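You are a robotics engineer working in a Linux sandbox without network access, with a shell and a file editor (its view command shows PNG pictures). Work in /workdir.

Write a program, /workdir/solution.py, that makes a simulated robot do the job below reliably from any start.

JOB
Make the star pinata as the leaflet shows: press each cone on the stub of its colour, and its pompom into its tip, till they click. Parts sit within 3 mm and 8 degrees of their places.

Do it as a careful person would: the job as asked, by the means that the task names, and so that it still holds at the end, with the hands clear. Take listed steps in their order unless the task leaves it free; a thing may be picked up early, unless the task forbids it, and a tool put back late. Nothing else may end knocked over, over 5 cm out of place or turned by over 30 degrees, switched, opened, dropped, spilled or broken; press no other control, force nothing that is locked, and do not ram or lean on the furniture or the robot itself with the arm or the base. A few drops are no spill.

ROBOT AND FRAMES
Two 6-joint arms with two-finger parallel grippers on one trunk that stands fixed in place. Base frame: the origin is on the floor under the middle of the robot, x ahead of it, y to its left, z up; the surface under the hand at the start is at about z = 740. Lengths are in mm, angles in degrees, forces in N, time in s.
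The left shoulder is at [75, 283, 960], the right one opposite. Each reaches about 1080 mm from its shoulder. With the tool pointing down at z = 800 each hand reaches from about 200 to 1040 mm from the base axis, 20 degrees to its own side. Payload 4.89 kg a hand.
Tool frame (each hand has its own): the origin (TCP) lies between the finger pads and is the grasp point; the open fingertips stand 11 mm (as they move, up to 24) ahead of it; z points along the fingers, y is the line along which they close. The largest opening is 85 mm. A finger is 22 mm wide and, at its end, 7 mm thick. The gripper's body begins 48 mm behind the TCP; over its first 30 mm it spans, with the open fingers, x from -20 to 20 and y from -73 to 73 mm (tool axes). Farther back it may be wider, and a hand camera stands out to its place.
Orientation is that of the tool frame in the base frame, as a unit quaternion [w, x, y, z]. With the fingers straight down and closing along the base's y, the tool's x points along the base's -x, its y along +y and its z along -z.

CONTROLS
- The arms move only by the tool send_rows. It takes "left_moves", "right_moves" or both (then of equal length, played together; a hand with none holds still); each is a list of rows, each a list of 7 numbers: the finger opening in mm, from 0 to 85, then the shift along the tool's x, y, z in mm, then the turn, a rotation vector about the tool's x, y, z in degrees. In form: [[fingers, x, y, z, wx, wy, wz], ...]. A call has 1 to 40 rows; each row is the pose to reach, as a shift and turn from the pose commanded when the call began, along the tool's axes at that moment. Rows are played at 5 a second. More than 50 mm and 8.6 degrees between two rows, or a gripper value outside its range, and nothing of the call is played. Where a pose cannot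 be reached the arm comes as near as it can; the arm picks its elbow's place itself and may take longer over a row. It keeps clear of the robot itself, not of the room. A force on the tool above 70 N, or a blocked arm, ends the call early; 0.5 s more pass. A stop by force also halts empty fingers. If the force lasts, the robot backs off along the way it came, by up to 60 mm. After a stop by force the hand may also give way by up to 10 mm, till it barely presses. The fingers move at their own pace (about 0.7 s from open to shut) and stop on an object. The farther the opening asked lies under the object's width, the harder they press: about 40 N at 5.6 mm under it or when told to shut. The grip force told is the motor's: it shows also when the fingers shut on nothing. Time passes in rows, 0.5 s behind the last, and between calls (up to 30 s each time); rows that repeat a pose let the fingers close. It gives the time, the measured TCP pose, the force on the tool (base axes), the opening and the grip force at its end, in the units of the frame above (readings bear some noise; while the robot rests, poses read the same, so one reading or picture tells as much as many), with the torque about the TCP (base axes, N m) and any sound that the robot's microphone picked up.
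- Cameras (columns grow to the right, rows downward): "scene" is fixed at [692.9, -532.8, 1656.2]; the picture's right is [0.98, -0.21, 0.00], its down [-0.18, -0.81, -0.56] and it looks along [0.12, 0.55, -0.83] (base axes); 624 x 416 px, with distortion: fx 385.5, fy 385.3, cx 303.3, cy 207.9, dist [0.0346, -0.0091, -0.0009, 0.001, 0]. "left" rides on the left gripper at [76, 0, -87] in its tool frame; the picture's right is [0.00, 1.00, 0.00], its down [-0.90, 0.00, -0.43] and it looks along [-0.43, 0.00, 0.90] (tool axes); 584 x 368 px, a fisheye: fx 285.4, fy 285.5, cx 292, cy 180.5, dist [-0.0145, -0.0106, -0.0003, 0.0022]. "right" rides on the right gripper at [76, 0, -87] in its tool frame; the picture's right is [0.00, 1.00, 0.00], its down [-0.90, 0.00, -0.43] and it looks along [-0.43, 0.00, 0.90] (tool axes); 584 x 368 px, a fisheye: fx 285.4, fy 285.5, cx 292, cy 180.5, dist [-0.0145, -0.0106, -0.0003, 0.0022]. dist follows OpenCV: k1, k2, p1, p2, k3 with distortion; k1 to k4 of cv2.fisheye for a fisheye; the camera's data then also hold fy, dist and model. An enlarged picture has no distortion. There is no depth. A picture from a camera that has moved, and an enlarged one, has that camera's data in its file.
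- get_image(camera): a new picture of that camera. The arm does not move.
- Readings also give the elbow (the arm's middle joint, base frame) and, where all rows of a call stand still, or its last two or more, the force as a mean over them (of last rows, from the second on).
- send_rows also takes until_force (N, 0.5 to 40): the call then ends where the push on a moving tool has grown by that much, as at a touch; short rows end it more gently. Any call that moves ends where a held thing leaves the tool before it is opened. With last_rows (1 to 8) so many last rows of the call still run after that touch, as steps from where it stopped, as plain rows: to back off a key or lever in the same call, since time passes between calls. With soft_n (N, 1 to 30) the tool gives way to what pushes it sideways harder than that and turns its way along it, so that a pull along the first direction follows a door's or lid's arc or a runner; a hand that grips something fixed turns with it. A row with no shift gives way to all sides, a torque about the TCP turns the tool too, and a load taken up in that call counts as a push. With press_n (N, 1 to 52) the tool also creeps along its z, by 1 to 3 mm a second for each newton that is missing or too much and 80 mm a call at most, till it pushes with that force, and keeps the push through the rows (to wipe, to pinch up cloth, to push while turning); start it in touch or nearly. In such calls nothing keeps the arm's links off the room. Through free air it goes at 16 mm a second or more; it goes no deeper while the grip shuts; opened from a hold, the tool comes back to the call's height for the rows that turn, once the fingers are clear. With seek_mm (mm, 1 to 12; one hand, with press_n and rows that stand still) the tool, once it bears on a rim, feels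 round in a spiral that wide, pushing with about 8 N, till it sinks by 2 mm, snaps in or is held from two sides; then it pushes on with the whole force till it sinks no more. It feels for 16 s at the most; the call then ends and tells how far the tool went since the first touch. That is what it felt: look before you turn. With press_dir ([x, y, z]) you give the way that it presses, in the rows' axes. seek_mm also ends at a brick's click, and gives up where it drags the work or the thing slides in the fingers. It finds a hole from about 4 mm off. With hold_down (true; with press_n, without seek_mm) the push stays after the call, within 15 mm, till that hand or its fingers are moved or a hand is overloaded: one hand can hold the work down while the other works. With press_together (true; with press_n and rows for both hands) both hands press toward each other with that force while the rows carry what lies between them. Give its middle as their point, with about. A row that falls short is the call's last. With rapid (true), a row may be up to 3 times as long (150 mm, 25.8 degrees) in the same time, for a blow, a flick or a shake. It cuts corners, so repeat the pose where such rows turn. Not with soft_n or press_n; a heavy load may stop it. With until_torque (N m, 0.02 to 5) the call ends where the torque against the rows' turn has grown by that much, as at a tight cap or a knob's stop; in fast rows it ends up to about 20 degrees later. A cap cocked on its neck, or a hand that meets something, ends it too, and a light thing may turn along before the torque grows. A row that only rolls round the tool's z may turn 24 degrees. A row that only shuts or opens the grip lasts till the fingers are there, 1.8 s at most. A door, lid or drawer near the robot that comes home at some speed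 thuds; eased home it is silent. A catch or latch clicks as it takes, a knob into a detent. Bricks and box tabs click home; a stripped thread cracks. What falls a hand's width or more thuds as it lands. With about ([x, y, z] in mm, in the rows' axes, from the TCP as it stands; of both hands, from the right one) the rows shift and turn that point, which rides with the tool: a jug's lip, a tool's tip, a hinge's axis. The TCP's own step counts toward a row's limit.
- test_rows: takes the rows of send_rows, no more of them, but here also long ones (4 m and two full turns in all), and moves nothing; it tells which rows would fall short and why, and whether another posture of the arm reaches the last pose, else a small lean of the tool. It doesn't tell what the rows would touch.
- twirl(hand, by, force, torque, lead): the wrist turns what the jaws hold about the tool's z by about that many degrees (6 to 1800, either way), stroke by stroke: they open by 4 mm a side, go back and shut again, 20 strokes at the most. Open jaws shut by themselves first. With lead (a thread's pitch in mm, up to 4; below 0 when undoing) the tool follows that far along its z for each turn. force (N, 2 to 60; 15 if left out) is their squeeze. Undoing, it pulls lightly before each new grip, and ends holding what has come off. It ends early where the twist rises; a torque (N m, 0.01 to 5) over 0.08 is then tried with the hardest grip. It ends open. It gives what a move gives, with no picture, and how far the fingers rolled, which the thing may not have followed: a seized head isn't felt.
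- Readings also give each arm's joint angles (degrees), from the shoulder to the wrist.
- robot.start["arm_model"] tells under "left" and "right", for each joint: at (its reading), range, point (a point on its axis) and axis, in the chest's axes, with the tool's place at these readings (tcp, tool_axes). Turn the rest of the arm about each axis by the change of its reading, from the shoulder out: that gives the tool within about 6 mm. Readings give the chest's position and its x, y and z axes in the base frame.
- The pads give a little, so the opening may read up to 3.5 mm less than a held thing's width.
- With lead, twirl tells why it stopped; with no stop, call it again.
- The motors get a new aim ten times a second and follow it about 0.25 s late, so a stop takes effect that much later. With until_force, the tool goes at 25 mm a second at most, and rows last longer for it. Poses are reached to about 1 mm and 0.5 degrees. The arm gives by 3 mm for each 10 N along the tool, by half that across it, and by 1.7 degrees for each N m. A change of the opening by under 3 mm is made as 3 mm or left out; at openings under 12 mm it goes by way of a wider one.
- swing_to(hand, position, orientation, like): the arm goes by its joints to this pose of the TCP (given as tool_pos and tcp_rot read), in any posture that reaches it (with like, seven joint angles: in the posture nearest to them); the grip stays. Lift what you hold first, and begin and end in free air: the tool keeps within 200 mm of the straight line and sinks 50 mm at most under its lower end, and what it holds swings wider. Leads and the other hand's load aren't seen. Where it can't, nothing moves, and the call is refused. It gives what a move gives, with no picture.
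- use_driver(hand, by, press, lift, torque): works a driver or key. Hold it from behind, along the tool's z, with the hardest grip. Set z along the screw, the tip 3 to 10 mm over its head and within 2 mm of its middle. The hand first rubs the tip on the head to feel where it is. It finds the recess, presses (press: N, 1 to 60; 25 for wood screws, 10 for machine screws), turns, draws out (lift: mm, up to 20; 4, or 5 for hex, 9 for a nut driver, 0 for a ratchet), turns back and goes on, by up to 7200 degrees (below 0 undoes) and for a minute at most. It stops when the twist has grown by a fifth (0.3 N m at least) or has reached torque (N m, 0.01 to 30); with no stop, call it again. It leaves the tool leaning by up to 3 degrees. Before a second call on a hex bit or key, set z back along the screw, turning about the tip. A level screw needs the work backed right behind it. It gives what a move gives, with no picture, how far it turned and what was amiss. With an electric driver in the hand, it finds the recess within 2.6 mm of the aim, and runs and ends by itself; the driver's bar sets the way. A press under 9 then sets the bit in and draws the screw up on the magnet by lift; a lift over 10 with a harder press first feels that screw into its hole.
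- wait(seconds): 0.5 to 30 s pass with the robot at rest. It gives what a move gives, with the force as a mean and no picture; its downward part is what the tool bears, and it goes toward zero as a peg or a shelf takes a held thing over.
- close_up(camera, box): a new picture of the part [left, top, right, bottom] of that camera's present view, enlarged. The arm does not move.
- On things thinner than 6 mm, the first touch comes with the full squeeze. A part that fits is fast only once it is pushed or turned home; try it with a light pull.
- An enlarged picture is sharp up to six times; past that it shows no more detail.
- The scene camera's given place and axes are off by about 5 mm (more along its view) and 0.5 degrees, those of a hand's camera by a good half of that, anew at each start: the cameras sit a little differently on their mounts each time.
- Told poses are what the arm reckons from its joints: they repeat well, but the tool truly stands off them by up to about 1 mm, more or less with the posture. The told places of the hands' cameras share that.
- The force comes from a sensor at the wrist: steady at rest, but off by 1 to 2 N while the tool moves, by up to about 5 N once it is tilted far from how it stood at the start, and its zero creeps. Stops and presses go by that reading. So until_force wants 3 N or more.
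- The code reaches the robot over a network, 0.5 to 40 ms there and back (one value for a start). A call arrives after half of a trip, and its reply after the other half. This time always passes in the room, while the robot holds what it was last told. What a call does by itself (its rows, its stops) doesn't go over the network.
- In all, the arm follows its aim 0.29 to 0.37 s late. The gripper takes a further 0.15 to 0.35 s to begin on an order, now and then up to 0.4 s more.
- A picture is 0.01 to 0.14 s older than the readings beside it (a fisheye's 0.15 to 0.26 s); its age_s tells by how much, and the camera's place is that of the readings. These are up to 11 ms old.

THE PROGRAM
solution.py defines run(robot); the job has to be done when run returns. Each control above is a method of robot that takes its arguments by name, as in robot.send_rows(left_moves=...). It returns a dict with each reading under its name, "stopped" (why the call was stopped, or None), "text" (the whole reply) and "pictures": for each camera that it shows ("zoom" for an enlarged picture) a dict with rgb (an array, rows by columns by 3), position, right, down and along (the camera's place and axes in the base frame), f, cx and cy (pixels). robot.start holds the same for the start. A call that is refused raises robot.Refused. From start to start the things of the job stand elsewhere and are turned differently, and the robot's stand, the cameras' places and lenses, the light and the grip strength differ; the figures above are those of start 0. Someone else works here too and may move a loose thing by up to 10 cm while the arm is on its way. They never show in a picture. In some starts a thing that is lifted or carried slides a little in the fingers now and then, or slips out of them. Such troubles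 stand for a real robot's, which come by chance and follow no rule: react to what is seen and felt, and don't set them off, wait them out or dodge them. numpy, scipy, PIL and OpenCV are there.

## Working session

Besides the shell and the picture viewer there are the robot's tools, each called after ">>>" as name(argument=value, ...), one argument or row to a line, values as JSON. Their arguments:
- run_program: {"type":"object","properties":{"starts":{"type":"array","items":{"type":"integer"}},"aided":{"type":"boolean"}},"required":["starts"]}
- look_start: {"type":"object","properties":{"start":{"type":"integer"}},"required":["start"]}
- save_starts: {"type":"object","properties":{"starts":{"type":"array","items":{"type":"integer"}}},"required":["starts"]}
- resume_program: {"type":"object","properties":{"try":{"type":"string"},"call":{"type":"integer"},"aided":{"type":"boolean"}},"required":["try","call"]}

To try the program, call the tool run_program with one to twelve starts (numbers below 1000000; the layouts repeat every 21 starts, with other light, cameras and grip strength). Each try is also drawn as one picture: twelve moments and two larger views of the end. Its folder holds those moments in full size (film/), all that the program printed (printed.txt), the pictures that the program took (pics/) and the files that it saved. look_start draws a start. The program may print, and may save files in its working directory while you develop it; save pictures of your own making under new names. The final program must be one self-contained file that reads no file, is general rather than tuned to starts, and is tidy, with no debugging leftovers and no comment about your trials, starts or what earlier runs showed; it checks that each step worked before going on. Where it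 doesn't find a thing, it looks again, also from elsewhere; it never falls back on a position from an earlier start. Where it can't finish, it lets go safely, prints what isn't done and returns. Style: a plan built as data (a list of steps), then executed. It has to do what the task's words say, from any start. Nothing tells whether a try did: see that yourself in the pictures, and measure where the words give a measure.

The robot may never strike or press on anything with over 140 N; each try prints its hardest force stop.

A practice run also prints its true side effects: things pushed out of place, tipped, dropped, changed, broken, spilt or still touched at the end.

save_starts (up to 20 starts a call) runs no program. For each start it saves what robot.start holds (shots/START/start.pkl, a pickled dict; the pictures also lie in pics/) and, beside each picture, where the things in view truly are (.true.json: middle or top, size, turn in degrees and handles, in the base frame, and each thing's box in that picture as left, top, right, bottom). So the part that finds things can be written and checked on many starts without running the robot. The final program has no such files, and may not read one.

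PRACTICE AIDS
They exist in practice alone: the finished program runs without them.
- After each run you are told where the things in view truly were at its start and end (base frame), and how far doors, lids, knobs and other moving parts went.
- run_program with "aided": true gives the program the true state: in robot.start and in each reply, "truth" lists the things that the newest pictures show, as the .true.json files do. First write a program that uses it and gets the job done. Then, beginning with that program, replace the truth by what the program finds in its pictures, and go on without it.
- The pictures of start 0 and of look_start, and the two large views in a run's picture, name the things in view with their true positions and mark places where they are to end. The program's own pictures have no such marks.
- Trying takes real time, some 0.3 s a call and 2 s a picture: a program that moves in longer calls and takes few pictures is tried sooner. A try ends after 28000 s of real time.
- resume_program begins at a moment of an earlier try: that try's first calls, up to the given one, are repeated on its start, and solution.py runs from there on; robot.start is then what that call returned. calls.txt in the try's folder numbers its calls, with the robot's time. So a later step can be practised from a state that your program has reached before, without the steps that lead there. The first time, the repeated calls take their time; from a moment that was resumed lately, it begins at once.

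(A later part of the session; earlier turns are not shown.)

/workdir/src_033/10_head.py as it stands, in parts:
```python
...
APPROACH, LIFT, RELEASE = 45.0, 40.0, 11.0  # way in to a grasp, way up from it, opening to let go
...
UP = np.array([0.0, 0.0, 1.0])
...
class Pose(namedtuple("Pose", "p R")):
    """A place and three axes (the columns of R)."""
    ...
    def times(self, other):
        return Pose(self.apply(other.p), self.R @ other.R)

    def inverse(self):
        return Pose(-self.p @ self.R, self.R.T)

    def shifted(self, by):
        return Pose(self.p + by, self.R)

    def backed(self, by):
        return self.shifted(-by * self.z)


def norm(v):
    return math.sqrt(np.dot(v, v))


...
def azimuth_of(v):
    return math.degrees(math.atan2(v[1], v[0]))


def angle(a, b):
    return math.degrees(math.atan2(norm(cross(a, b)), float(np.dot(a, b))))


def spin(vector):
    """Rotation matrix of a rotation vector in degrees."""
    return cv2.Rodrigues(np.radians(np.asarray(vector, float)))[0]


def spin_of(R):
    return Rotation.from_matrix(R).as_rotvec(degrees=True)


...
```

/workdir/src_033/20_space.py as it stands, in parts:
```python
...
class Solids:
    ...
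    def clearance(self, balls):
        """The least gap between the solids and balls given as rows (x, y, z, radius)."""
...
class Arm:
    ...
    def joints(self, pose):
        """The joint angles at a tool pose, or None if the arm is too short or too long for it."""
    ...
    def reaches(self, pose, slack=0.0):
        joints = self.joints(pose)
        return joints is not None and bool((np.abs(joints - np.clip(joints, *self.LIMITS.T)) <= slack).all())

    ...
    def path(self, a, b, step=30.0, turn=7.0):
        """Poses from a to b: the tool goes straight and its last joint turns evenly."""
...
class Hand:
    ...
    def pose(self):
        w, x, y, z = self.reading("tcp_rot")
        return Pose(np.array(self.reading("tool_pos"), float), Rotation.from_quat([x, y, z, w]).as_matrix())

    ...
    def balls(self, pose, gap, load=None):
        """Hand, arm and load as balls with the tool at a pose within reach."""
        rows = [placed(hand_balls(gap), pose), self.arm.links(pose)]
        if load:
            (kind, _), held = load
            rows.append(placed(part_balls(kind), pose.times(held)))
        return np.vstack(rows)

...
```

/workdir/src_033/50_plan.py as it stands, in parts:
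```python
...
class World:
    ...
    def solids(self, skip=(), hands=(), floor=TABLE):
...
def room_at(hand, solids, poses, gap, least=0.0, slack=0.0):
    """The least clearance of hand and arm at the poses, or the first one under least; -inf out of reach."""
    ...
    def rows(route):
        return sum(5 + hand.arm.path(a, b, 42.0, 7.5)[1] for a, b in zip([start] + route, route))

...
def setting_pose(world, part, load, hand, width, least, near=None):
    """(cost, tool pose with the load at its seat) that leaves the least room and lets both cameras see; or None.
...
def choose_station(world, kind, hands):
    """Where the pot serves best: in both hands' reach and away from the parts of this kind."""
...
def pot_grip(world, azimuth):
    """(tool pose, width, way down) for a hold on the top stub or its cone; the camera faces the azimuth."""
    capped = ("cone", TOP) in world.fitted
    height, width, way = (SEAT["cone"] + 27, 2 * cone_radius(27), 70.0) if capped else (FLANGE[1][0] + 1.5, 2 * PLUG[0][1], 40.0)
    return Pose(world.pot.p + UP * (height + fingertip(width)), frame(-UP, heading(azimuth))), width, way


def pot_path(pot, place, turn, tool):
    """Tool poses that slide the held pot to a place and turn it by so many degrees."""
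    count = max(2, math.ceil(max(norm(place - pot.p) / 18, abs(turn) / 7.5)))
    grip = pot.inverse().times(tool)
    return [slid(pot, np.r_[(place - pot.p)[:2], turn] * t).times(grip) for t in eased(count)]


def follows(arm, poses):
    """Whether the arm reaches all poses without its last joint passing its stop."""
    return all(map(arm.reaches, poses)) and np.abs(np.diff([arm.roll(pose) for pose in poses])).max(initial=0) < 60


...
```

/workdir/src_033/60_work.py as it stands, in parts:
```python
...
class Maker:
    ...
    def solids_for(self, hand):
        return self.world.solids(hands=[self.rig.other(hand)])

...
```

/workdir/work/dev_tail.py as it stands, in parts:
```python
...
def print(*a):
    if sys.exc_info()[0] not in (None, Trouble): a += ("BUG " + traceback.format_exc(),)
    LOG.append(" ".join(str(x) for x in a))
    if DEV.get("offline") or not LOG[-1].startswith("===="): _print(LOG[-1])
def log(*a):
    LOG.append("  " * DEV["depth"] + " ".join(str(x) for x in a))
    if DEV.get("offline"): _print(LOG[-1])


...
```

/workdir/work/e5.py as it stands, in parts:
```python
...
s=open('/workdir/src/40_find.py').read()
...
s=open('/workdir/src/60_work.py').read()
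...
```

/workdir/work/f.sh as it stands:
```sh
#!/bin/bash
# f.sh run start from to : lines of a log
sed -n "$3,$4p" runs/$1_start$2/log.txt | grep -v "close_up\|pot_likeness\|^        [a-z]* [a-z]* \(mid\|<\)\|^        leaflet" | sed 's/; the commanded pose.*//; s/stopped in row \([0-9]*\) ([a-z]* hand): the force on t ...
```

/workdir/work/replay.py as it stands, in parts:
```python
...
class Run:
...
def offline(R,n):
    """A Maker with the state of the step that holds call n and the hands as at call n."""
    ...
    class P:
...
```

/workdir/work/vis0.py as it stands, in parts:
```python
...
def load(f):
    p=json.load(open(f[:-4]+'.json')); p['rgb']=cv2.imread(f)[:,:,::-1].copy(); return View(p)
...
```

```bash
cd /workdir; W=260 work/f.sh 033 26 491 700
```

```text
==== step 9 ('fit', 'cone', 'yellow') after call 255 wall 14:29:37
present (cone, yellow) left
  #256 t500 R 14 rows  -> [ 500.4 -400.9 1100.7] F[-0.2  0.6  0.4] gap 0.0/28 of 0.0
fetch (cone, yellow) left
  #257 t503 L 12 rows  -> [672.3  78.4 889.5] F[-0.8  0.1  0.2] gap 80.8/0 of 80.0
  = locate 1/1 views yellow cone mid [731.2 129.3 761.1] az -60 tilt 109 [truth #258 [731. 129. 762.] tilt 109 yaw 29.0] like (0.96) (0.2s)
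  = choose_grasp Grasp(cost 3.8 <[719.2 150.6 784.3] z az 119.6 tilt 155.9 x az -60.4> open 59 direct False) load <[-13.9   0.   15.2] z az 0.0 tilt 95.0 x az -180.0> (2.8s)
  #259 t512 L 23 rows  -> [719.6 125.4 998.3] F[-0.9 -0.6 -0.3] gap 58.8/0 of 58.7
  #260 t515 L 14 rows  -> [728.3 134.5 825.6] F[-1.  -1.1  0. ] gap 58.8/0 of 58.7
  = locate 2/2 views yellow cone mid [731.  129.2 761.6] az -60 tilt 109 [truth #261 [731. 129. 762.] tilt 109 yaw 29.0] like (0.96, 0.90) (0.4s)
  = choose_grasp Grasp(cost 3.6 <[719.  150.5 784.7] z az 119.5 tilt 156.0 x az -60.5> open 59 direct False) load <[-13.9   0.   15.2] z az 0.0 tilt 95.0 x az -180.0> (1.2s)
  #262 t518 L 1 rows  -> [728.3 134.5 825.7] F[-1.1 -1.3 -0.1] gap 58.8/0 of 58.7
  take (cone, yellow) left Grasp(cost 3.6 <[719.  150.5 784.7] z az 119.5 tilt 156.0 x az -60.5> open 59 direct False)
    #263 t520 L 10 rows {'until_force': 5} -> [718.2 151.  784.7] F[-0.8 -1.1  0.3] gap 58.8/0 of 58.7
    #264 t523 L 2 rows  -> [718.4 150.3 784.6] F[-0.8 -0.9  0.3] gap 44.3/14 of 40.4
    #265 t525 L 6 rows  -> [718.8 150.2 824.8] F[-1.  -1.  -0.8] gap 44.3/13 of 40.4
  put_down left left
    #266 t528 L 25 rows  -> [734.6 230.5 872.5] F[-0.2 -1.3  0.5] gap 40.3/0 of 40.4 stopped in row 11 (left hand): the held thing left the tool
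fit cone yellow: the left hand was stopped on its way
recover
  #267 t532 L 13 rows  -> [ 499.   399.4 1099.4] F[-0.3 -0.6  0.1] gap 40.3/0 of 40.4
  survey
    #268 t535 L 13 rows  -> [ 730.3  130.7 1149.8] F[-0.7  0.  -0.1] gap 85.3/0 of 85.0
    #270 t538 L 11 rows  -> [ 730.4  399.6 1150.7] F[-0.8 -0.7  0.2] gap 85.3/0 of 85.0
    #272 t541 R 13 rows  -> [ 729.3 -129.9 1149.7] F[-0.3  0.1  0.4] gap 85.3/0 of 85.0
    #274 t544 R 11 rows  -> [ 729.7 -400.6 1149.9] F[-0.3  0.2  0.4] gap 85.3/0 of 85.0
    = notice [740.2 -87.2 829.3] yaw -140.2 [truth #275 [740. -87. 812.] tilt 0 yaw -140.0]
present (cone, yellow) left
fetch (cone, yellow) left
  #276 t551 L 13 rows  -> [682.9 143.4 904.1] F[-0.3  0.4  0.3] gap 80.4/0 of 80.0
  = locate 1/1 views yellow cone mid [717.5 125.5 760.7] az 96 tilt 91 [truth #277 [717. 125. 761.] tilt 92 yaw 5.0] like (0.83) (0.2s)
  = choose_grasp Grasp(cost 1.8 <[718.  120.7 772.4] z az -84.3 tilt 164.8 x az 95.7> open 54 direct True) load <[-36.9   0.   21.2] z az 0.0 tilt 104.0 x az -180.0> (1.8s)
  #278 t556 L 12 rows  -> [717.6 132.7 815.5] F[ 0.3 -0.2  0.4] gap 54.4/0 of 53.7
  = locate 2/2 views yellow cone mid [717.6 125.5 760.7] az 95 tilt 92 [truth #279 [717. 125. 761.] tilt 92 yaw 5.0] like (0.83, 0.91) (0.3s)
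  = choose_grasp Grasp(cost 1.8 <[718.  120.9 772.5] z az -84.7 tilt 164.0 x az 95.3> open 54 direct True) load <[-36.9  -0.   21.2] z az -0.0 tilt 104.0 x az 180.0> (0.9s)
  #280 t558 L 1 rows  -> [716.8 133.6 816.5] F[-0.1  0.   0.9] gap 54.4/0 of 53.7
  take (cone, yellow) left Grasp(cost 1.8 <[718.  120.9 772.5] z az -84.7 tilt 164.0 x az 95.3> open 54 direct True)
    #281 t561 L 11 rows {'until_force': 5} -> [718.3 120.7 772.4] F[ 0.3 -0.3  0.8] gap 54.4/0 of 53.7
    #282 t564 L 2 rows  -> [718.3 120.8 772.4] F[ 0.1 -0.2  0.9] gap 39.7/10 of 35.7
    #283 t566 L 6 rows  -> [717.8 120.5 812. ] F[ 0.2  0.  -0.6] gap 39.7/11 of 35.7
set_on (cone, yellow) left
  #284 t568 L 38 rows  -> [718.1 120.3 976.6] F[-0.5  0.   0.5] gap 35.3/0 of 35.7 heard: thud stopped in row 6 (left hand): the held thing left the tool
fit cone yellow: the left hand was stopped on its way
recover
  #285 t572 L 15 rows  -> [ 499.3  399.7 1100.3] F[-0.7 -0.1 -0.2] gap 35.3/0 of 35.7
  survey
    #286 t575 L 13 rows  -> [ 730.   129.6 1148.7] F[-0.3  0.1  0. ] gap 84.8/0 of 85.0
    #288 t578 L 11 rows  -> [ 729.8  400.  1149.1] F[-0.9 -0.6  0. ] gap 84.8/0 of 85.0
    #290 t581 R 11 rows  -> [ 729.9 -129.9 1149.3] F[0.7 0.  0.3] gap 85.3/0 of 85.0
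    #292 t584 R 11 rows  -> [ 730.2 -400.2 1150. ] F[0.  0.5 0.6] gap 85.3/0 of 85.0
    = notice [740.3 -87.2 829.3] yaw -140.2 [truth #293 [740. -87. 812.] tilt 0 yaw -140.0]
present (cone, yellow) left
fetch (cone, yellow) left
  #294 t592 L 14 rows  -> [660.6  96.2 899.3] F[-0.3  0.1  0.5] gap 80.0/0 of 80.0
  = locate 1/1 views yellow cone mid [691.7  75.3 756.9] az 76 tilt 101 [truth #295 [692.  75. 756.] tilt 100 yaw 137.0] like (0.94) (0.2s)
  = choose_grasp Grasp(cost 2.3 <[691.5  74.6 773.8] z az -104.4 tilt 155.4 x az 75.6> open 54 direct True) load <[-36.9   0.   26.2] z az -0.0 tilt 104.0 x az 180.0> (2.0s)
  #296 t598 L 15 rows  -> [696.2  92.8 814.4] F[-0.1  0.   0.6] gap 54.0/0 of 53.7
  = locate 2/2 views yellow cone mid [692.3  74.9 756. ] az 76 tilt 100 [truth #297 [692.  75. 756.] tilt 100 yaw 137.0] like (0.95, 0.83) (0.3s)
  = choose_grasp Grasp(cost 2.2 <[692.1  74.2 772.9] z az -104.3 tilt 155.6 x az 75.7> open 54 direct True) load <[-36.9   0.   26.2] z az 0.0 tilt 104.0 x az -180.0> (0.9s)
  #298 t600 L 1 rows  -> [696.5  91.6 814.6] F[ 0.  -0.3  0.6] gap 54.0/0 of 53.7
  take (cone, yellow) left Grasp(cost 2.2 <[692.1  74.2 772.9] z az -104.3 tilt 155.6 x az 75.7> open 54 direct True)
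    #299 t603 L 11 rows {'until_force': 5} -> [692.1  74.5 772.9] F[0.  0.  0.9] gap 54.0/0 of 53.7
    #300 t604 L 2 rows  -> [692.2  74.5 773.1] F[-0.2 -0.3  0.9] gap 38.4/12 of 35.4
    #301 t606 L 6 rows  -> [692.   74.5 812.5] F[0.1 0.4 0.4] gap 38.4/12 of 35.4
set_on (cone, yellow) left
  #302 t610 L 36 rows  -> [692.5 124.6 962.4] F[-0.1 -0.4  0.9] gap 35.7/0 of 35.4 heard: thud stopped in row 11 (left hand): the held thing left the tool
fit cone yellow: the left hand was stopped on its way
recover
  #303 t614 L 17 rows  -> [ 499.8  400.3 1100.5] F[-0.4 -0.4 -0.2] gap 35.7/0 of 35.4
  survey
    #304 t617 L 13 rows  -> [ 730.3  129.6 1150.1] F[-0.9  0.   0.5] gap 84.8/0 of 85.0
    #306 t620 L 11 rows  -> [ 728.8  400.5 1149.9] F[-0.2 -0.6  0.4] gap 84.8/0 of 85.0
    #308 t623 R 11 rows  -> [ 730.3 -129.8 1150.3] F[0.  0.  0.5] gap 85.3/0 of 85.0
    #310 t626 R 11 rows  -> [ 729.1 -400.4 1149.3] F[ 0.2  1.2 -0.1] gap 85.3/0 of 85.0
    = notice [740.2 -87.1 829.3] yaw -140.3 [truth #311 [740. -87. 812.] tilt 0 yaw -140.0]
present (cone, yellow) left
fetch (cone, yellow) left
  #312 t633 L 12 rows  -> [651.6 284.  872. ] F[-0.3  0.1  0.6] gap 80.0/0 of 80.0
  = locate 1/1 views yellow cone mid [616.1 198.2 756.5] az 9 tilt 100 [truth #313 [616. 197. 756.] tilt 100 yaw 90.0] like (0.92) (0.1s)
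  = choose_grasp Grasp(cost 1.9 <[611.5 197.5 769.4] z az -171.0 tilt 165.2 x az -171.0> open 54 direct True) load <[37.9  0.  15.3] z az -180.0 tilt 95.0 x az 0.0> (1.6s)
  #314 t637 L 9 rows  -> [623.2 199.7 813. ] F[-0.5 -0.4  0.4] gap 54.0/0 of 53.7
  = locate 2/2 views yellow cone mid [616.1 198.  756.1] az 9 tilt 100 [truth #315 [616. 197. 756.] tilt 100 yaw 90.0] like (0.92, 0.96) (0.3s)
  = choose_grasp Grasp(cost 2.0 <[611.4 197.3 769. ] z az -170.9 tilt 165.2 x az -170.9> open 54 direct True) load <[37.9  0.  15.3] z az -180.0 tilt 95.0 x az 0.0> (0.5s)
  #316 t639 L 1 rows  -> [622.6 198.6 812.7] F[-0.2 -0.5  0.3] gap 54.0/0 of 53.7
  take (cone, yellow) left Grasp(cost 2.0 <[611.4 197.3 769. ] z az -170.9 tilt 165.2 x az -170.9> open 54 direct True)
    #317 t642 L 11 rows {'until_force': 5} -> [611.3 196.9 768.6] F[-0.6  0.1  0.7] gap 54.0/0 of 53.7
    #318 t644 L 2 rows  -> [611.3 196.9 768.6] F[-0.6 -0.2  0.9] gap 38.9/10 of 35.5
    #319 t646 L 6 rows  -> [611.7 197.  808.2] F[-1.  -0.7 -1. ] gap 38.9/10 of 35.5
set_on (cone, yellow) left
  #320 t651 L 25 rows  -> [685.9 -32.8 985.3] F[1.2 2.6 1.4] gap 34.9/0 of 35.5 stopped in row 21 (left hand): the held thing left the tool
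fit cone yellow: the left hand was stopped on its way
recover
  #321 t655 L 18 rows  -> [ 499.8  399.7 1100.8] F[-0.7 -1.2  0.2] gap 34.9/0 of 35.5
  survey
    #322 t659 L 13 rows  -> [ 729.8  129.2 1147.2] F[-0.7  0.1  0.2] gap 85.3/0 of 85.0
    #324 t662 L 11 rows  -> [ 730.2  400.6 1149.9] F[-0.4 -0.5  0.4] gap 85.3/0 of 85.0
    #326 t664 R 11 rows  -> [ 729.8 -130.3 1150.4] F[ 0.6 -0.1  0. ] gap 85.3/0 of 85.0
    #328 t668 R 11 rows  -> [ 729.2 -399.9 1149.9] F[0.8 0.1 0.5] gap 85.3/0 of 85.0
    = notice [740.3 -87.1 829.3] yaw -140.3 [truth #329 [740. -87. 812.] tilt 0 yaw -140.0]
present (cone, yellow) left
fetch (cone, yellow) left
  #330 t675 L 14 rows  -> [615.6  88.  900.2] F[-0.2  0.3  0.7] gap 80.4/0 of 80.0
  = locate 1/1 views yellow cone mid [646.6  68.1 756.5] az 127 tilt 100 [truth #331 [647.  67. 756.] tilt 101 yaw 36.0] like (0.86) (0.2s)
  = choose_grasp Grasp(cost 2.2 <[647.1  67.4 773.4] z az -53.5 tilt 156.3 x az 126.5> open 54 direct True) load <[-36.9   0.   26.2] z az -0.0 tilt 104.0 x az 180.0> (2.0s)
  #332 t680 L 8 rows  -> [637.   81.9 814.8] F[0.2 0.1 0.6] gap 54.4/0 of 53.7
  = locate 2/2 views yellow cone mid [646.5  68.3 756.7] az 126 tilt 101 [truth #333 [647.  67. 756.] tilt 101 yaw 36.0] like (0.85, 0.88) (0.3s)
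  = choose_grasp Grasp(cost 2.2 <[646.9  67.7 773.6] z az -53.7 tilt 155.3 x az 126.3> open 54 direct True) load <[-36.9   0.   26.2] z az -0.0 tilt 104.0 x az 180.0> (1.1s)
  #334 t682 L 1 rows  -> [635.7  82.7 814.8] F[0.4 0.2 0.4] gap 54.4/0 of 53.7
  take (cone, yellow) left Grasp(cost 2.2 <[646.9  67.7 773.6] z az -53.7 tilt 155.3 x az 126.3> open 54 direct True)
    #335 t685 L 11 rows {'until_force': 5} -> [647.2  67.2 774.1] F[0.  0.7 0.7] gap 54.4/0 of 53.7
    #336 t686 L 2 rows  -> [647.3  67.2 773.6] F[0.4 0.1 1.9] gap 39.7/13 of 35.9
    #337 t688 L 6 rows  -> [647.1  67.3 813.5] F[-0.1  0.1  0.1] gap 39.7/13 of 35.9
set_on (cone, yellow) left
  #338 t697 L 39 rows  -> [749.5 -72.1 959.6] F[0.7 1.  0.4] gap 39.9/15 of 35.9
  watch left <[748.9 -72.6 928.8] z az -120.3 tilt 104.2 x az -120.6>
    #339 t700 R 12 rows  -> [ 667.1 -181.6 1006.9] F[ 1.4 -0.3  0.8] gap 80.4/0 of 80.0
    like (0.86, 0.94) taker (0.68, 0.88)
    like (0.86, 0.94) taker (0.68, 0.88)
  = measure seat [ 0.3  1.  28.5] lean 1.1 moved [ 0.2  0.5 -0.9] 1.6 | yellow cone mid [740.4 -86.9 963.2] az -133 tilt 1 [truth #341 [740. -87. 963.] tilt 0 yaw 152.0] | pot [740.5 -86.6 830.8] yaw -140.2 [truth #341 [740. -87. 812.] tilt 0 yaw -140.0] (1.1s
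  = find_route None (0.2s)
  #342 t705 R 11 rows  -> [ 499.2 -399.2 1099.3] F[0.8 0.7 0.5] gap 80.4/0 of 80.0
  = find_route None (0.2s)
  = find_route None (0.2s)
fit cone yellow: the left hand finds no clear way
put_down left left
  #343 t713 L 31 rows  -> [762.  460.5 802.3] F[-0.3  0.2  0.3] gap 39.3/12 of 35.9
  #344 t715 L 11 rows {'until_force': 4} -> [759.9 459.2 775.1] F[-0.3  0.1  1.1] gap 39.3/12 of 35.9 TOUCH 11
  #345 t717 L 2 rows  -> [759.9 459.2 775.2] F[-0.1  0.2  0.9] gap 51.2/0 of 51.3
  #346 t719 L 6 rows  -> [750.2 473.5 816.6] F[0.3 0.3 0.2] gap 51.2/0 of 51.3
#347 t722 L 12 rows  -> [ 501.5  399.9 1100.7] F[ 0.1 -0.1 -0.5] gap 51.2/0 of 51.3
LEFT [('fit', 'cone', 'yellow'), ('station', 'pompom'), ('fit', 'pompom', 'orange'), ('fit', 'pompom', 'blue'), ('fit', 'pompom', 'red'), ('fit', 'pompom', 'purple'), ('fit', 'pompom', 'pink'), ('fit', 'pompom', 'green'), ('fit', 'pompom', 'yellow'), ('inspect
```

```bash
cd /workdir; grep -n "left the tool\|thud" runs/03[123]_start*/log.txt runs/03[01]_start*/printed.txt 2>/dev/null | cut -c1-230; cat work/slips.py; python work/slips.py 033 | cut -c1-200
```

```text
runs/031_start10/log.txt:1104:    #575 t1120 R 10 rows  -> [ 680.8 -413.9  858.1] F[-0.3 -0.2 -0.2] gap 17.2/0 of 17.0 stopped in row 5 (right hand): the held thing left the tool; the commanded pose is now the measured one
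runs/031_start12/log.txt:561:    #279 t559 L 2 rows  -> [793.4 492.6 800.1] F[-1.1 -2.   2.2] gap 38.4/13 of 36.9 stopped in row 2 (left hand): the held thing left the tool; the commanded pose is now the measured one
runs/031_start12/log.txt:735:    #369 t745 R 14 rows  -> [ 721.6 -333.8  813.6] F[0.1 0.2 0.4] gap 14.8/0 of 17.0 stopped in row 10 (right hand): the held thing left the tool; the commanded pose is now the measured one
runs/031_start4/log.txt:242:  #115 t223 L 24 rows  -> [753.2 202.7 905.9] F[ 0.8  0.  -2.2] gap 39.1/10 of 35.6 heard: thud
runs/031_start4/log.txt:308:    #153 t301 L 22 rows  -> [855.4 538.8 801.1] F[ 0.3 -0.4 -0.9] gap 35.5/0 of 35.3 stopped in row 21 (left hand): the held thing left the tool; the commanded pose is now the measured one
runs/031_start7/log.txt:352:  #173 t361 L 18 rows  -> [715.6 256.9 896.6] F[ 0.2 -0.4  0.4] gap 35.1/0 of 35.4 heard: thud stopped in row 6 (left hand): the held thing left the tool; the commanded pose is now the measured one
runs/033_start26/log.txt:510:    #266 t528 L 25 rows  -> [734.6 230.5 872.5] F[-0.2 -1.3  0.5] gap 40.3/0 of 40.4 stopped in row 11 (left hand): the held thing left the tool; the commanded pose is now the measured one
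runs/033_start26/log.txt:551:  #284 t568 L 38 rows  -> [718.1 120.3 976.6] F[-0.5  0.   0.5] gap 35.3/0 of 35.7 heard: thud stopped in row 6 (left hand): the held thing left the tool; the commanded pose is now the measured one
runs/033_start26/log.txt:592:  #302 t610 L 36 rows  -> [692.5 124.6 962.4] F[-0.1 -0.4  0.9] gap 35.7/0 of 35.4 heard: thud stopped in row 11 (left hand): the held thing left the tool; the commanded pose is now the measured one
runs/033_start26/log.txt:633:  #320 t651 L 25 rows  -> [685.9 -32.8 985.3] F[1.2 2.6 1.4] gap 34.9/0 of 35.5 stopped in row 21 (left hand): the held thing left the tool; the commanded pose is now the measured one
runs/031_start10/printed.txt:1104:    #575 t1120 R 10 rows  -> [ 680.8 -413.9  858.1] F[-0.3 -0.2 -0.2] gap 17.2/0 of 17.0 stopped in row 5 (right hand): the held thing left the tool; the commanded pose is now the measured one
runs/031_start12/printed.txt:561:    #279 t559 L 2 rows  -> [793.4 492.6 800.1] F[-1.1 -2.   2.2] gap 38.4/13 of 36.9 stopped in row 2 (left hand): the held thing left the tool; the commanded pose is now the measured one
runs/031_start12/printed.txt:735:    #369 t745 R 14 rows  -> [ 721.6 -333.8  813.6] F[0.1 0.2 0.4] gap 14.8/0 of 17.0 stopped in row 10 (right hand): the held thing left the tool; the commanded pose is now the measured one
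runs/031_start4/printed.txt:242:  #115 t223 L 24 rows  -> [753.2 202.7 905.9] F[ 0.8  0.  -2.2] gap 39.1/10 of 35.6 heard: thud
runs/031_start4/printed.txt:308:    #153 t301 L 22 rows  -> [855.4 538.8 801.1] F[ 0.3 -0.4 -0.9] gap 35.5/0 of 35.3 stopped in row 21 (left hand): the held thing left the tool; the commanded pose is now the measured one
runs/031_start7/printed.txt:352:  #173 t361 L 18 rows  -> [715.6 256.9 896.6] F[ 0.2 -0.4  0.4] gap 35.1/0 of 35.4 heard: thud stopped in row 6 (left hand): the held thing left the tool; the commanded pose is now the measured one
import re,sys,glob
for f in sorted(glob.glob(f'runs/{sys.argv[1]}_start*/log.txt'),key=lambda f:int(re.search(r'start(\d+)',f)[1])):
    L=open(f).read().split('\n'); print('---',f)
    for i,l in enumerate(L):
        m=re.match(r'\s*take \((\w+), (\w+)\)',l)
        if m:
            load=re.search(r'load <(\[.*?\]).*tilt (\S+) x',next(x for x in L[i::-1] if 'choose_grasp' in x))
            out=''
            for x in L[i+1:i+30]:
                g=re.search(r'gap (\S+ of \S+)',x)
                if g and re.search(r'#\d+ t\d+ [LR] 5 rows',x) and not out: out=g[1]
                if 'left the tool' in x: out+='  DROP '+re.search(r'#\d+.*?\]',x)[0]+re.search(r'row \d+',x)[0]; break
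                if '= measure' in x:
                    q=re.search(r'moved (\[.*?\] \S+)',x); out+='  '+(q[1] if q else 'unseen'); break
                if re.match(r'fit ',x): out+='  '+x; break
                if re.match(r'\s*take',x): out+='  (regrasp)'; break
            big=re.search(r'DROP|unseen|fit |regrasp',out) or float(out.split()[-1])>6 or max(abs(float(v)) for v in re.search(r'\[(.*?)\]',out)[1].split())>3.5
            if big or len(sys.argv)>2: print(i,m[1],m[2],load[1],load[2],'|',out)
--- runs/033_start21/log.txt
558 pompom orange [ 4.5  0.  19. ] 114.0 |   [3.  4.3 0.6] 13.9
692 pompom red [-0.   0.  18.5] 166.0 |   [-0.4 -0.5 -0. ] 10.1
767 pompom purple [ 0.   0.  18.5] 127.0 |   (regrasp)
785 pompom purple [ 0.   0.  18.5] 127.0 |   [0.9 0.3 0.2] 12.0
851 pompom pink [-0.   0.  18.5] 127.0 | 26.4/32 of 17.0  [ 2.2  0.9 -0.5] 6.9
928 pompom green [ 0.   0.  18.5] 114.0 |   (regrasp)
947 pompom green [-0.  -0.  18.5] 114.0 |   [ 1.2 -0.9 -1.6] 10.0
999 pompom yellow [ 0.   0.  18.5] 166.0 |   [-3.8 -1.2  4.7] 11.8
1075 pompom yellow [ 0.  -0.  18.5] 127.0 |   [-1.1  0.6  1.2] 7.0
--- runs/033_start23/log.txt
588 pompom orange [-4.5  0.  19. ] 114.0 |   (regrasp)
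806 pompom purple [-0.  0. 20.] 114.0 |   (regrasp)
--- runs/033_start26/log.txt
504 cone yellow [-13.9   0.   15.2] 95.0 |   DROP #266 t528 L 25 rows  -> [734.6 230.5 872.5]row 11
545 cone yellow [-36.9  -0.   21.2] 104.0 |   DROP #284 t568 L 38 rows  -> [718.1 120.3 976.6]row 6
586 cone yellow [-36.9   0.   26.2] 104.0 |   DROP #302 t610 L 36 rows  -> [692.5 124.6 962.4]row 11
627 cone yellow [37.9  0.  15.3] 95.0 |   DROP #320 t651 L 25 rows  -> [685.9 -32.8 985.3]row 21
--- runs/033_start28/log.txt
624 pompom orange [ 0.   0.  18.5] 114.0 |   [ 0.2 -2.2 -0.9] 9.1
1020 pompom yellow [ 0.   0.  18.5] 114.0 |   (regrasp)
--- runs/033_start29/log.txt
520 cone yellow [-36.9   0.   26.2] 104.0 |   [ 1.2  0.3 -3.7] 0.5
659 pompom blue [-0.   0.  18.5] 114.0 | 37.6/0 of 37.0  (regrasp)
677 pompom blue [-0.   0.  18.5] 114.0 |   [-0.4  1.  -1.3] 15.9
743 pompom red [ 0.   0.  18.5] 166.0 |   [-0.8  0.8  1.2] 12.4
808 pompom purple [ 0. -0. 20.] 114.0 |   (regrasp)
--- runs/033_start30/log.txt
364 cone purple [37.9  0.  15.3] 95.0 |   [-2.7 -1.   8.5] 25.7
484 cone pink [-36.9   0.   21.2] 104.0 |   [ 1.7 -1.2  2.5] 6.1
614 pompom orange [ 0.   0.  18.5] 114.0 |   [ 0.3 -1.2 -0.1] 7.4
680 pompom blue [ 0.   0.  18.5] 166.0 |   [-0.3 -0.8  1. ] 21.2
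815 pompom purple [ 4.5  0.  19. ] 114.0 |   [-0.  -1.5 -1.2] 6.1
946 pompom green [ 0.  0. 20.] 114.0 |   (regrasp)
964 pompom green [ 0.   0.  18.5] 114.0 |   [ 0.  -0.8  0.4] 12.6
--- runs/033_start31/log.txt
648 pompom blue [ 4.5  0.  19. ] 114.0 |   [0.6 0.1 0.6] 44.5
833 pompom purple [ 0.  -0.  18.5] 127.0 |   fit pompom purple: the fingers did not get round the purple pompom
867 pompom purple [-4.5  0.  19. ] 127.0 |   (regrasp)
886 pompom purple [-0.  -0.  18.5] 114.0 |   [-0.9  0.8 -0.3] 9.5
960 pompom pink [ 4.5  0.  19. ] 114.0 |   (regrasp)
978 pompom pink [ 0.   0.  18.5] 114.0 |   [ 0.6 -0.5 -0.3] 10.1
1044 pompom green [ 0.   0.  15.5] 114.0 |   [-0.2 -2.1 -0.2] 6.8
--- runs/033_start32/log.txt
567 pompom orange [-0.   0.  18.5] 114.0 |   [-0.  -1.1 -1. ] 6.4
699 pompom red [-0.   0.  15.5] 114.0 |   [ 0.2 -0.1 -1. ] 7.8
898 pompom green [ 0.   0.  18.5] 114.0 |   [-0.3  1.  -1.7] 10.1
951 pompom yellow [ 0.   0.  15.5] 114.0 |   (regrasp)
--- runs/033_start33/log.txt
563 pompom orange [-4.5  0.  19. ] 114.0 |   (regrasp)
713 pompom red [-0.   0.  18.5] 114.0 |   [-1.3 -1.1 -1.7] 7.8
845 pompom pink [ 0.  -0.  18.5] 127.0 |   (regrasp)
981 pompom yellow [ 0.   0.  18.5] 114.0 |   [-0.1 -0.6 -0.1] 13.3
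--- runs/033_start35/log.txt
114 cone orange [-37.9   0.   15.3] 95.0 |   [ 0.9 -1.   4.1] 4.8
184 cone blue [-36.9   0.   21.2] 104.0 |   [ 2.1 -4.6  0.7] 1.8
440 cone pink [-36.9  -0.   26.2] 104.0 |   [ 2.1 -4.1  4.7] 6.8
630 pompom blue [ 0.  -0.  18.5] 114.0 |   (regrasp)
648 pompom blue [ 0.   0.  18.5] 114.0 |   [-0.4  0.7 -0.6] 7.1
779 pompom purple [ 4.5  0.  19. ] 127.0 |   (regrasp)
797 pompom purple [ 0.  -0.  18.5] 114.0 |   [-0.   0.2 -0.6] 16.1
934 pompom green [ 0.   0.  18.5] 166.0 |   [-1.2 -0.3 -0. ] 24.0
--- runs/033_start38/log.txt
--- runs/033_start40/log.txt
```

```bash
cd /workdir; grep -A3 "^  take" runs/033_start26/log.txt | grep " 2 rows" | cut -c1-150; cat runs/033_start26/printed.txt | tail -20 | cut -c1-300; ls runs/033_start26 | head -40
```

```text
    #47 t99 L 2 rows  -> [693.1 244.1 782. ] F[-0.7  0.   0.2] gap 38.9/13 of 35.1
    #82 t168 L 2 rows  -> [792.2 278.3 781.3] F[0.2 0.1 0.8] gap 39.3/14 of 35.4
    #118 t240 L 2 rows  -> [795.2 158.4 782. ] F[-0.7  0.5  0.6] gap 39.7/14 of 35.7
    #157 t318 L 2 rows  -> [982.3 369.5 773.5] F[-0.8 -0.2  0.6] gap 39.3/14 of 35.5
    #194 t390 L 2 rows  -> [872.6 290.  782.1] F[-0.4  0.3  0.8] gap 39.7/15 of 35.9
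    #233 t460 L 2 rows  -> [764.8 350.1 781.7] F[-0.6  0.8  0.9] gap 39.3/13 of 35.5
    #264 t523 L 2 rows  -> [718.4 150.3 784.6] F[-0.8 -0.9  0.3] gap 44.3/14 of 40.4
    #282 t564 L 2 rows  -> [718.3 120.8 772.4] F[ 0.1 -0.2  0.9] gap 39.7/10 of 35.7
    #300 t604 L 2 rows  -> [692.2  74.5 773.1] F[-0.2 -0.3  0.9] gap 38.4/12 of 35.4
    #318 t644 L 2 rows  -> [611.3 196.9 768.6] F[-0.6 -0.2  0.9] gap 38.9/10 of 35.5
    #336 t686 L 2 rows  -> [647.3  67.2 773.6] F[0.4 0.1 1.9] gap 39.7/13 of 35.9
fit cone yellow: the left hand was stopped on its way
fit cone yellow: the left hand was stopped on its way
fit cone yellow: the left hand was stopped on its way
fit cone yellow: the left hand was stopped on its way
fit cone yellow: the left hand finds no clear way
LEFT [('fit', 'cone', 'yellow'), ('station', 'pompom'), ('fit', 'pompom', 'orange'), ('fit', 'pompom', 'blue'), ('fit', 'pompom', 'red'), ('fit', 'pompom', 'purple'), ('fit', 'pompom', 'pink'), ('fit', 'pompom', 'green'), ('fit', 'pompom', 'yellow'), ('inspect',)]
calls.txt
film
film.png
log.txt
notes.pkl
pics
printed.txt
replies.pkl
solution.py
state_00.pkl
state_01.pkl
state_02.pkl
state_03.pkl
state_04.pkl
state_05.pkl
state_06.pkl
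state_07.pkl
state_08.pkl
state_09.pkl
state_19.pkl
```

```bash
cd /workdir; cat > work/t43.py <<'E'
import re,sys,glob,collections
H=collections.Counter()
for f in sorted(glob.glob('runs/03[123]_start*/log.txt')):
    L=open(f).read().split('\n')
    for i,l in enumerate(L):
        m=re.match(r'\s*take \((cone), (\w+)\)',l)
        if m:
            fs=[];drop=False
            for x in L[i+1:i+30]:
                g=re.search(r'#\d+ t\d+ [LR] (\d+) rows.*gap (\S+)/(\d+) of (\S+)',x)
                if 'left the tool' in x: drop=True; break
                if g and 'until' not in x and int(g[3])>0 and float(g[2])>30 and float(g[2])<48: fs.append(int(g[3]))
                if '= measure' in x or re.match(r'fit ',x) or re.match(r'\s*take',x) or 'watch' in x: break
            if fs: H[min(fs[:2]),drop]+=1
            if drop: print(f,m[2],fs)
for k in sorted(H): print(k,H[k])
E
python work/t43.py; sed -n 300,310p runs/031_start4/log.txt | cut -c1-200;  sed -n 344,353p runs/031_start7/log.txt | cut -c1-200
```

```text
runs/031_start12/log.txt pink []
runs/031_start4/log.txt red [7, 6]
runs/033_start26/log.txt yellow [14, 13]
runs/033_start26/log.txt yellow [10, 11]
runs/033_start26/log.txt yellow [12, 12]
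runs/033_start26/log.txt yellow [10, 10]
(4, False) 2
(5, False) 1
(6, False) 8
(6, True) 1
(7, False) 10
(8, False) 22
(9, False) 23
(10, False) 35
(10, True) 2
(11, False) 43
(12, False) 36
(12, True) 1
(13, False) 21
(13, True) 1
(14, False) 23
(15, False) 6
(16, False) 10
(17, False) 3
(18, False) 2
(19, False) 1
(20, False) 2
  = locate 2/2 views red cone mid [924.9 501.1 759. ] az -23 tilt 101 [truth #148 [924. 501. 756.] tilt 100 yaw -142.0] like (0.95, 0.90) (0.5s)
  = choose_grasp Grasp(cost 3.4 <[918.9 503.6 772.4] z az 157.3 tilt 174.0 x az -22.7> open 54 direct False) load <[-37.9   0.    8.7] z az 0.0 tilt 85.0 x az 0.0> (1.1s)
  #149 t290 L 1 rows  -> [923.1 501.6 816.8] F[ 0.3 -0.6 -1.3] gap 53.5/0 of 53.7
  take (cone, red) left Grasp(cost 3.4 <[918.9 503.6 772.4] z az 157.3 tilt 174.0 x az -22.7> open 54 direct False)
    #150 t292 L 10 rows {'until_force': 5} -> [918.9 503.2 772.4] F[ 1.6  0.4 -0.2] gap 53.5/0 of 53.7
    #151 t294 L 2 rows  -> [918.9 503.2 772.4] F[ 1.4  0.6 -0.3] gap 38.4/7 of 35.3
    #152 t296 L 5 rows  -> [919.3 503.2 811.9] F[ 0.7 -0.4 -1.8] gap 38.4/6 of 35.3
  put_down left left
    #153 t301 L 22 rows  -> [855.4 538.8 801.1] F[ 0.3 -0.4 -0.9] gap 35.5/0 of 35.3 stopped in row 21 (left hand): the held thing left the tool; the commanded pose is now the measured one
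fit cone red: the left hand was stopped on its way
recover
  #168 t347 L 1 rows  -> [683.9 448.1 818.9] F[ 0.7 -0.9  0.6] gap 54.3/0 of 53.7
  take (cone, green) left Grasp(cost 0.6 <[675.5 448.6 774.8] z az 178.4 tilt 168.4 x az -1.6> open 54 direct True)
    #169 t350 L 10 rows {'until_force': 5} -> [675.8 448.2 774.4] F[ 0.2 -1.4  0.8] gap 54.3/0 of 53.7
    #170 t351 L 2 rows  -> [675.8 448.3 774.4] F[-0.1 -1.3  1. ] gap 39.5/12 of 35.4
    #171 t353 L 5 rows  -> [675.7 448.1 814.1] F[ 0.3 -0.9 -0.5] gap 39.5/12 of 35.4
set_on (cone, green) left
  watch (cone, green) left
  #172 t360 L 28 rows  -> [706.4 296.5 897.4] F[-0.1 -0.2  0.5] gap 39.5/11 of 35.4
  #173 t361 L 18 rows  -> [715.6 256.9 896.6] F[ 0.2 -0.4  0.4] gap 35.1/0 of 35.4 heard: thud stopped in row 6 (left hand): the held thing left the tool; the commanded pose is now the measured one
fit cone green: the left hand was stopped on its way
```

View /workdir/runs/033_start26/film.png

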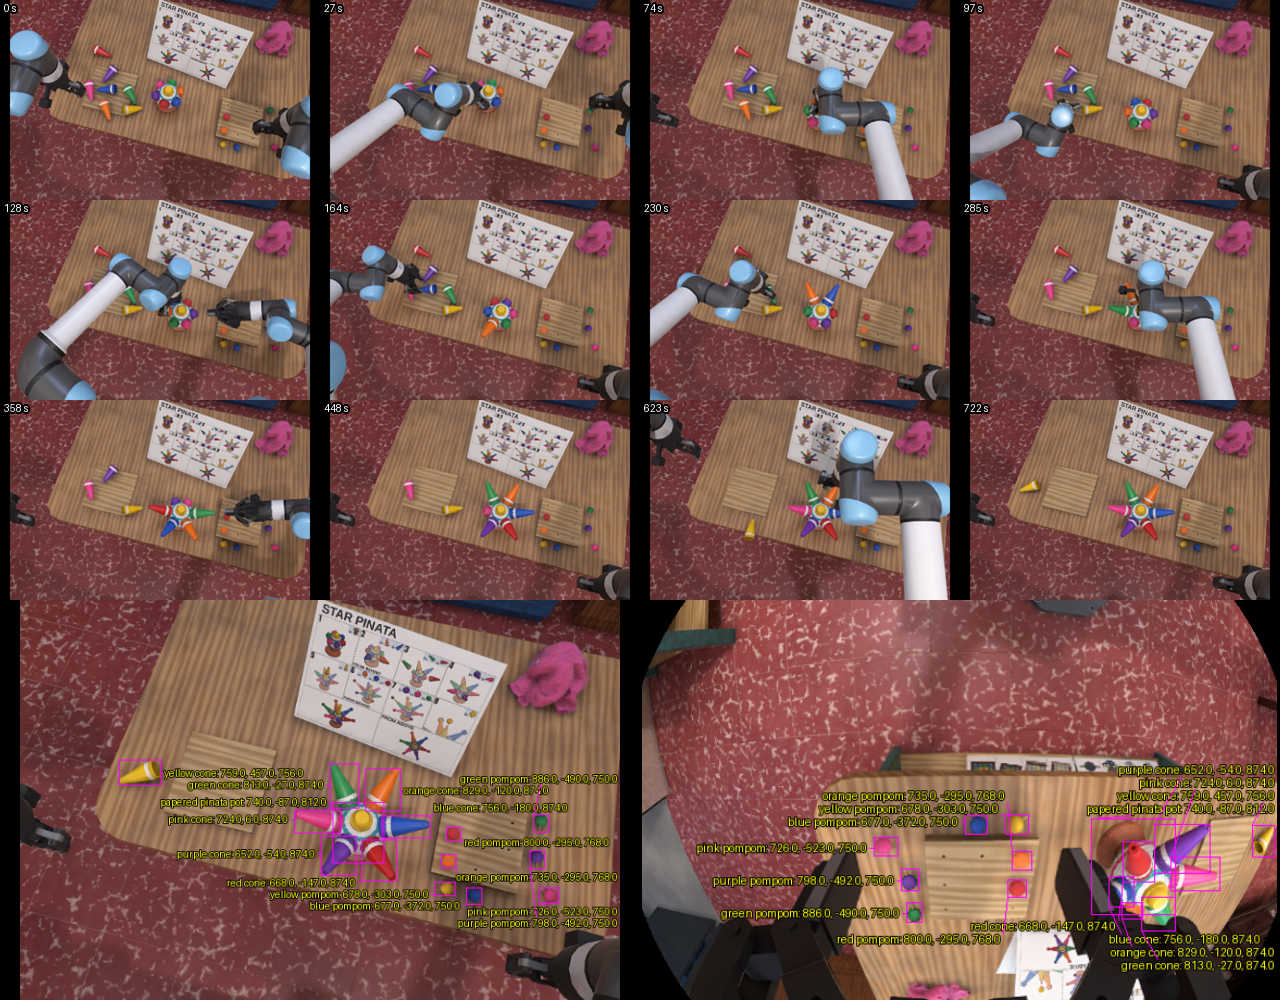

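```bash
cd /workdir; cat > work/t44.py <<'E'
exec(open('/workdir/work/replay.py').read())
for name in ('033_start38','033_start40'):
    R=Run(name); st=[s for s in R.states if s['index']==2][0]; m=offline(R,st['n']+1); W=m.world
    spot=choose_station(W,'cone',m.hands); print(name,W.pot.p,spot,W.leaflet and W.leaflet[0].p)
    places=np.linspace(W.pot.p,spot,1+math.ceil(norm(spot-W.pot.p)/40))
    for h in m.hands:
        print(h.side,'reach above',h.arm.reaches(pot_grip(W,180)[0].shifted(80*UP)), h.arm.joints(pot_grip(W,180)[0]))
        for az in [130+a for a in (0,30,-30,60,-60,90,-90)]:
            tool=pot_grip(W,az)[0]; P=[tool]+pot_path(W.pot,places[1],100,tool)
            print('  ',az,follows(h.arm,P),[h.arm.reaches(p) for p in P].count(False),h.arm.joints(P[0]),h.arm.joints(P[-1]))
E
python work/t44.py
```

```text
033_start38 [898.  178.  829.3] [750.   40.  829.3] [1066.87   96.91  868.6 ]
left reach above True [-7.28 60.61 31.46 92.07 90.   -7.28]
   130 True 0 [-7.28 60.61 31.46 92.07 90.   42.72] [ -9.04  56.64  39.11  95.75  90.   -59.04]
   160 True 0 [-7.28 60.61 31.46 92.07 90.   12.72] [ -9.04  56.64  39.11  95.75  90.   -89.04]
   100 True 0 [-7.28 60.61 31.46 92.07 90.   72.72] [ -9.04  56.64  39.11  95.75  90.   -29.04]
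   190 True 0 [ -7.28  60.61  31.46  92.07  90.   -17.28] [  -9.04   56.64   39.11   95.75   90.   -119.04]
   70 True 0 [ -7.28  60.61  31.46  92.07  90.   102.72] [-9.04 56.64 39.11 95.75 90.    0.96]
   220 True 0 [ -7.28  60.61  31.46  92.07  90.   -47.28] [  -9.04   56.64   39.11   95.75   90.   -149.04]
   40 True 0 [ -7.28  60.61  31.46  92.07  90.   132.72] [-9.04 56.64 39.11 95.75 90.   30.96]
right reach above False None
   130 False 17 None None
   160 False 17 None None
   100 False 17 None None
   190 False 17 None None
   70 False 17 None None
   220 False 17 None None
   40 False 17 None None
033_start40 [856.   57.  829.3] [750.  -50.  829.3] [1178.76 -192.59  868.6 ]
left reach above False [-15.7   61.23  30.24  91.48  90.   -15.7 ]
   130 True 0 [-15.7   61.23  30.24  91.48  90.    34.3 ] [-17.92  58.17  36.17  94.34  90.   -67.92]
   160 True 0 [-15.7   61.23  30.24  91.48  90.     4.3 ] [-17.92  58.17  36.17  94.34  90.   -97.92]
   100 True 0 [-15.7   61.23  30.24  91.48  90.    64.3 ] [-17.92  58.17  36.17  94.34  90.   -37.92]
   190 True 0 [-15.7   61.23  30.24  91.48  90.   -25.7 ] [ -17.92   58.17   36.17   94.34   90.   -127.92]
   70 True 0 [-15.7   61.23  30.24  91.48  90.    94.3 ] [-17.92  58.17  36.17  94.34  90.    -7.92]
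   220 True 0 [-15.7   61.23  30.24  91.48  90.   -55.7 ] [ -17.92   58.17   36.17   94.34   90.   -157.92]
   40 True 0 [-15.7   61.23  30.24  91.48  90.   124.3 ] [-17.92  58.17  36.17  94.34  90.    22.08]
right reach above False None
   130 False 14 None [ 21.69  66.7   19.44  86.14  90.   -28.31]
   160 False 14 None [ 21.69  66.7   19.44  86.14  90.   -58.31]
   100 False 14 None [21.69 66.7  19.44 86.14 90.    1.69]
   190 False 14 None [ 21.69  66.7   19.44  86.14  90.   -88.31]
   70 False 14 None [21.69 66.7  19.44 86.14 90.   31.69]
   220 False 14 None [  21.69   66.7    19.44   86.14   90.   -118.31]
   40 False 14 None [21.69 66.7  19.44 86.14 90.   61.69]
```

```bash
cd /workdir; cat > work/t45.py <<'E'
exec(open('/workdir/work/replay.py').read())
R=Run('033_start26'); n=342
note=[x for k,m,x in R.notes if k=='world' and m==n][0]
m=offline(R,341); W=m.world; W.pot=note['pot']; W.loose=note['loose']; W.fitted=note['fitted']
h=m.rig.hands['left']; h.load=note['loads']['left']; h.opening=35.9; part=h.load[0]
print('now',h.arm.joints(h.pose), 'pot tilt',angle(W.pot.z,UP))
c,seated=setting_pose(W,part,h.load[1],h,h.gap,0.0,h.pose)
goal=seated.shifted(W.seat(part).z*31)
print(c,h.arm.joints(seated),h.arm.joints(goal),norm(spin_of(goal.R.T@h.pose.R)))
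S=m.solids_for(h)
at,count=h.arm.path(h.pose,goal,20,8)
for t in np.linspace(0,1,count+1): print(h.arm.joints(at(t)), S.clearance(h.balls(at(t),h.gap,h.load)))
seat=W.seat(part); load=h.load[1]
for turn in np.arange(-60,61,10)+azimuth_of(seat.R.T@h.pose.times(load).R[:,0]):
    tool=Pose(seat.p,seat.R@spin([0,0,turn])).times(load.inverse()); outside=tool.shifted(seat.z*31)
    print(round(turn),h.arm.joints(tool),[round(room_at(h,W.solids(),[p],h.gap+RELEASE,0,5.0),1) for p in (tool,outside,tool.backed(25),tool.backed(50))])
E
python work/t45.py; grep -h -A12 "^calibrate" runs/03[23]_start*/log.txt | head -0; for f in runs/03[23]_start*/log.txt; do awk '/^calibrate/{p=1} /= notice/{if(p){print s; s=""; p=0}} p&&/pot_likeness/{s=s" "$3}' $f | sed "s|^|$f|"; done
```

```text
now [-10.68  68.42  24.25  39.46 156.35 -34.45] pot tilt 0.23899134882377668
4.235493556689187 [ -15.02   54.67   88.98  215.67  133.59 -167.59] [ -15.03   51.37   89.55  212.94  133.58 -167.6 ] 60.012048802705046
[-10.68  68.42  24.25  39.46 156.35 -34.45] 12.72473436445243
[-10.39  61.77  38.3   53.51 158.91 -43.33] 12.391572466794996
[-10.16  56.95  49.11  67.9  161.19 -52.21] 12.436736078208044
[ -9.99  53.34  58.3   84.   163.05 -61.08] 12.68538006633137
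[ -9.9   51.    66.   102.13 164.27 -69.96] 10.711649104451709
[ -9.88  50.08  71.84 121.43 164.66 -78.83] 8.288949748996618
[ -9.94  50.34  75.67 140.03 164.1  -87.71] 7.0431607942446135
[-10.09  51.13  77.95 156.21 162.62 -96.59] 6.466245312261776
[ -10.34   51.88   79.45  169.34  160.37 -105.46] 6.36152411096964
[ -10.68   52.33   80.77  179.77  157.53 -114.34] 6.515725231563579
[ -11.12   52.47   82.14  188.09  154.23 -123.22] 6.86146862224939
[ -11.68   52.39   83.62  194.87  150.58 -132.09] 7.446065573953433
[ -12.34   52.17   85.16  200.5   146.66 -140.97] 8.362757712067378
[ -13.12   51.9    86.7   205.27  142.5  -149.85] 9.727688735028797
[ -14.02   51.61   88.18  209.38  138.13 -158.72] 12.181658795794945
[ -15.03   51.37   89.55  212.94  133.58 -167.6 ] 15.70523517062527
20 None [-inf, -inf, -inf, -inf]
30 None [-inf, -inf, -inf, -inf]
40 None [-inf, -inf, -inf, -inf]
50 None [-inf, -inf, -inf, -inf]
60 None [-inf, -inf, -inf, -inf]
70 None [-inf, -inf, -inf, -inf]
80 [-10.64  70.33  24.87  39.74 156.79 -32.78] [7.5, 31.0, 17.8, -inf]
90 [ -9.85  57.47  53.79  73.52 163.56 -51.52] [-inf, -inf, 23.0, 26.8]
100 [ -9.54  52.85  72.6  123.11 167.04 -87.98] [-inf, -inf, -inf, -inf]
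110 [  -9.82   55.91   78.07  170.33  163.84 -127.79] [-inf, -inf, -inf, -inf]
120 [ -10.77   56.95   80.84  194.75  155.73 -149.63] [-2.1, 26.3, -1.7, 21.9]
130 [ -12.49   55.98   84.97  207.77  145.34 -160.84] [-4.1, 25.3, -1.4, 22.7]
140 [ -15.02   54.67   88.98  215.67  133.59 -167.59] [7.5, 31.0, 17.8, 28.4]
runs/032_start0/log.txt 0.97 0.97 0.98 0.97 0.96 0.97 0.95 0.97
runs/032_start1/log.txt 0.97 0.96 0.97 0.97 0.97 0.97 0.97 0.97
runs/032_start13/log.txt 0.94 0.95 0.95 0.96 0.97 0.96 0.97 0.96
runs/032_start14/log.txt 0.96 0.97 0.97 0.96 0.97 0.97 0.97 0.96
runs/032_start15/log.txt 0.95 0.95 0.94 0.96 0.96 0.94 0.95 0.95
runs/032_start16/log.txt 0.97 0.96 0.97 0.97 0.96 0.95 0.95 0.96
runs/032_start17/log.txt 0.97 0.97 0.96 0.97 0.98 0.97
runs/032_start17/log.txt 0.97 0.97 0.97 0.97 0.98 0.97
runs/032_start17/log.txt 0.97 0.97 0.96 0.97 0.98 0.97
runs/032_start17/log.txt 0.97 0.97 0.97 0.97 0.98 0.96
runs/032_start18/log.txt 0.96 0.96 0.95 0.95 0.96 0.97 0.94 0.95
runs/032_start3/log.txt 0.97 0.98 0.96 0.97 0.96 0.97 0.96 0.96
runs/032_start4/log.txt 0.97 0.96 0.97 0.92 0.97 0.97 0.95 0.97
runs/032_start6/log.txt 0.96 0.97 0.95 0.96 0.95 0.96 0.92 0.94
runs/032_start7/log.txt 0.97 0.97 0.97 0.97 0.97 0.97 0.97 0.95
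runs/033_start21/log.txt 0.97 0.97 0.98 0.97 0.97 0.94 0.95 0.90
runs/033_start23/log.txt 0.97 0.96 0.97 0.94 0.97 0.97 0.98 0.96
runs/033_start26/log.txt 0.97 0.98 0.97 0.96 0.97 0.97 0.98 0.95
runs/033_start28/log.txt 0.93 0.96 0.94 0.95 0.97 0.95 0.97 0.94
runs/033_start29/log.txt 0.97 0.96 0.97 0.94 0.96 0.97 0.96 0.95
runs/033_start30/log.txt 0.97 0.95 0.94 0.93 0.96 0.97 0.96 0.96
runs/033_start31/log.txt 0.98 0.97 0.97 0.97 0.97 0.97 0.94 0.97
runs/033_start32/log.txt 0.97 0.96 0.96 0.95 0.97 0.97 0.97 0.95
runs/033_start33/log.txt 0.97 0.97 0.97 0.97 0.97 0.95 0.97 0.94
runs/033_start35/log.txt 0.97 0.94 0.97 0.94 0.97 0.96 0.97 0.96
runs/033_start38/log.txt 0.97 0.97 0.97 0.96 0.96 0.97 0.96 0.96
runs/033_start40/log.txt 0.97 0.90 0.97 0.88 0.95 0.95 0.94 0.95
runs/033_start40/log.txt 0.96 0.89 0.97 0.89 0.95 0.95 0.94 0.95
```

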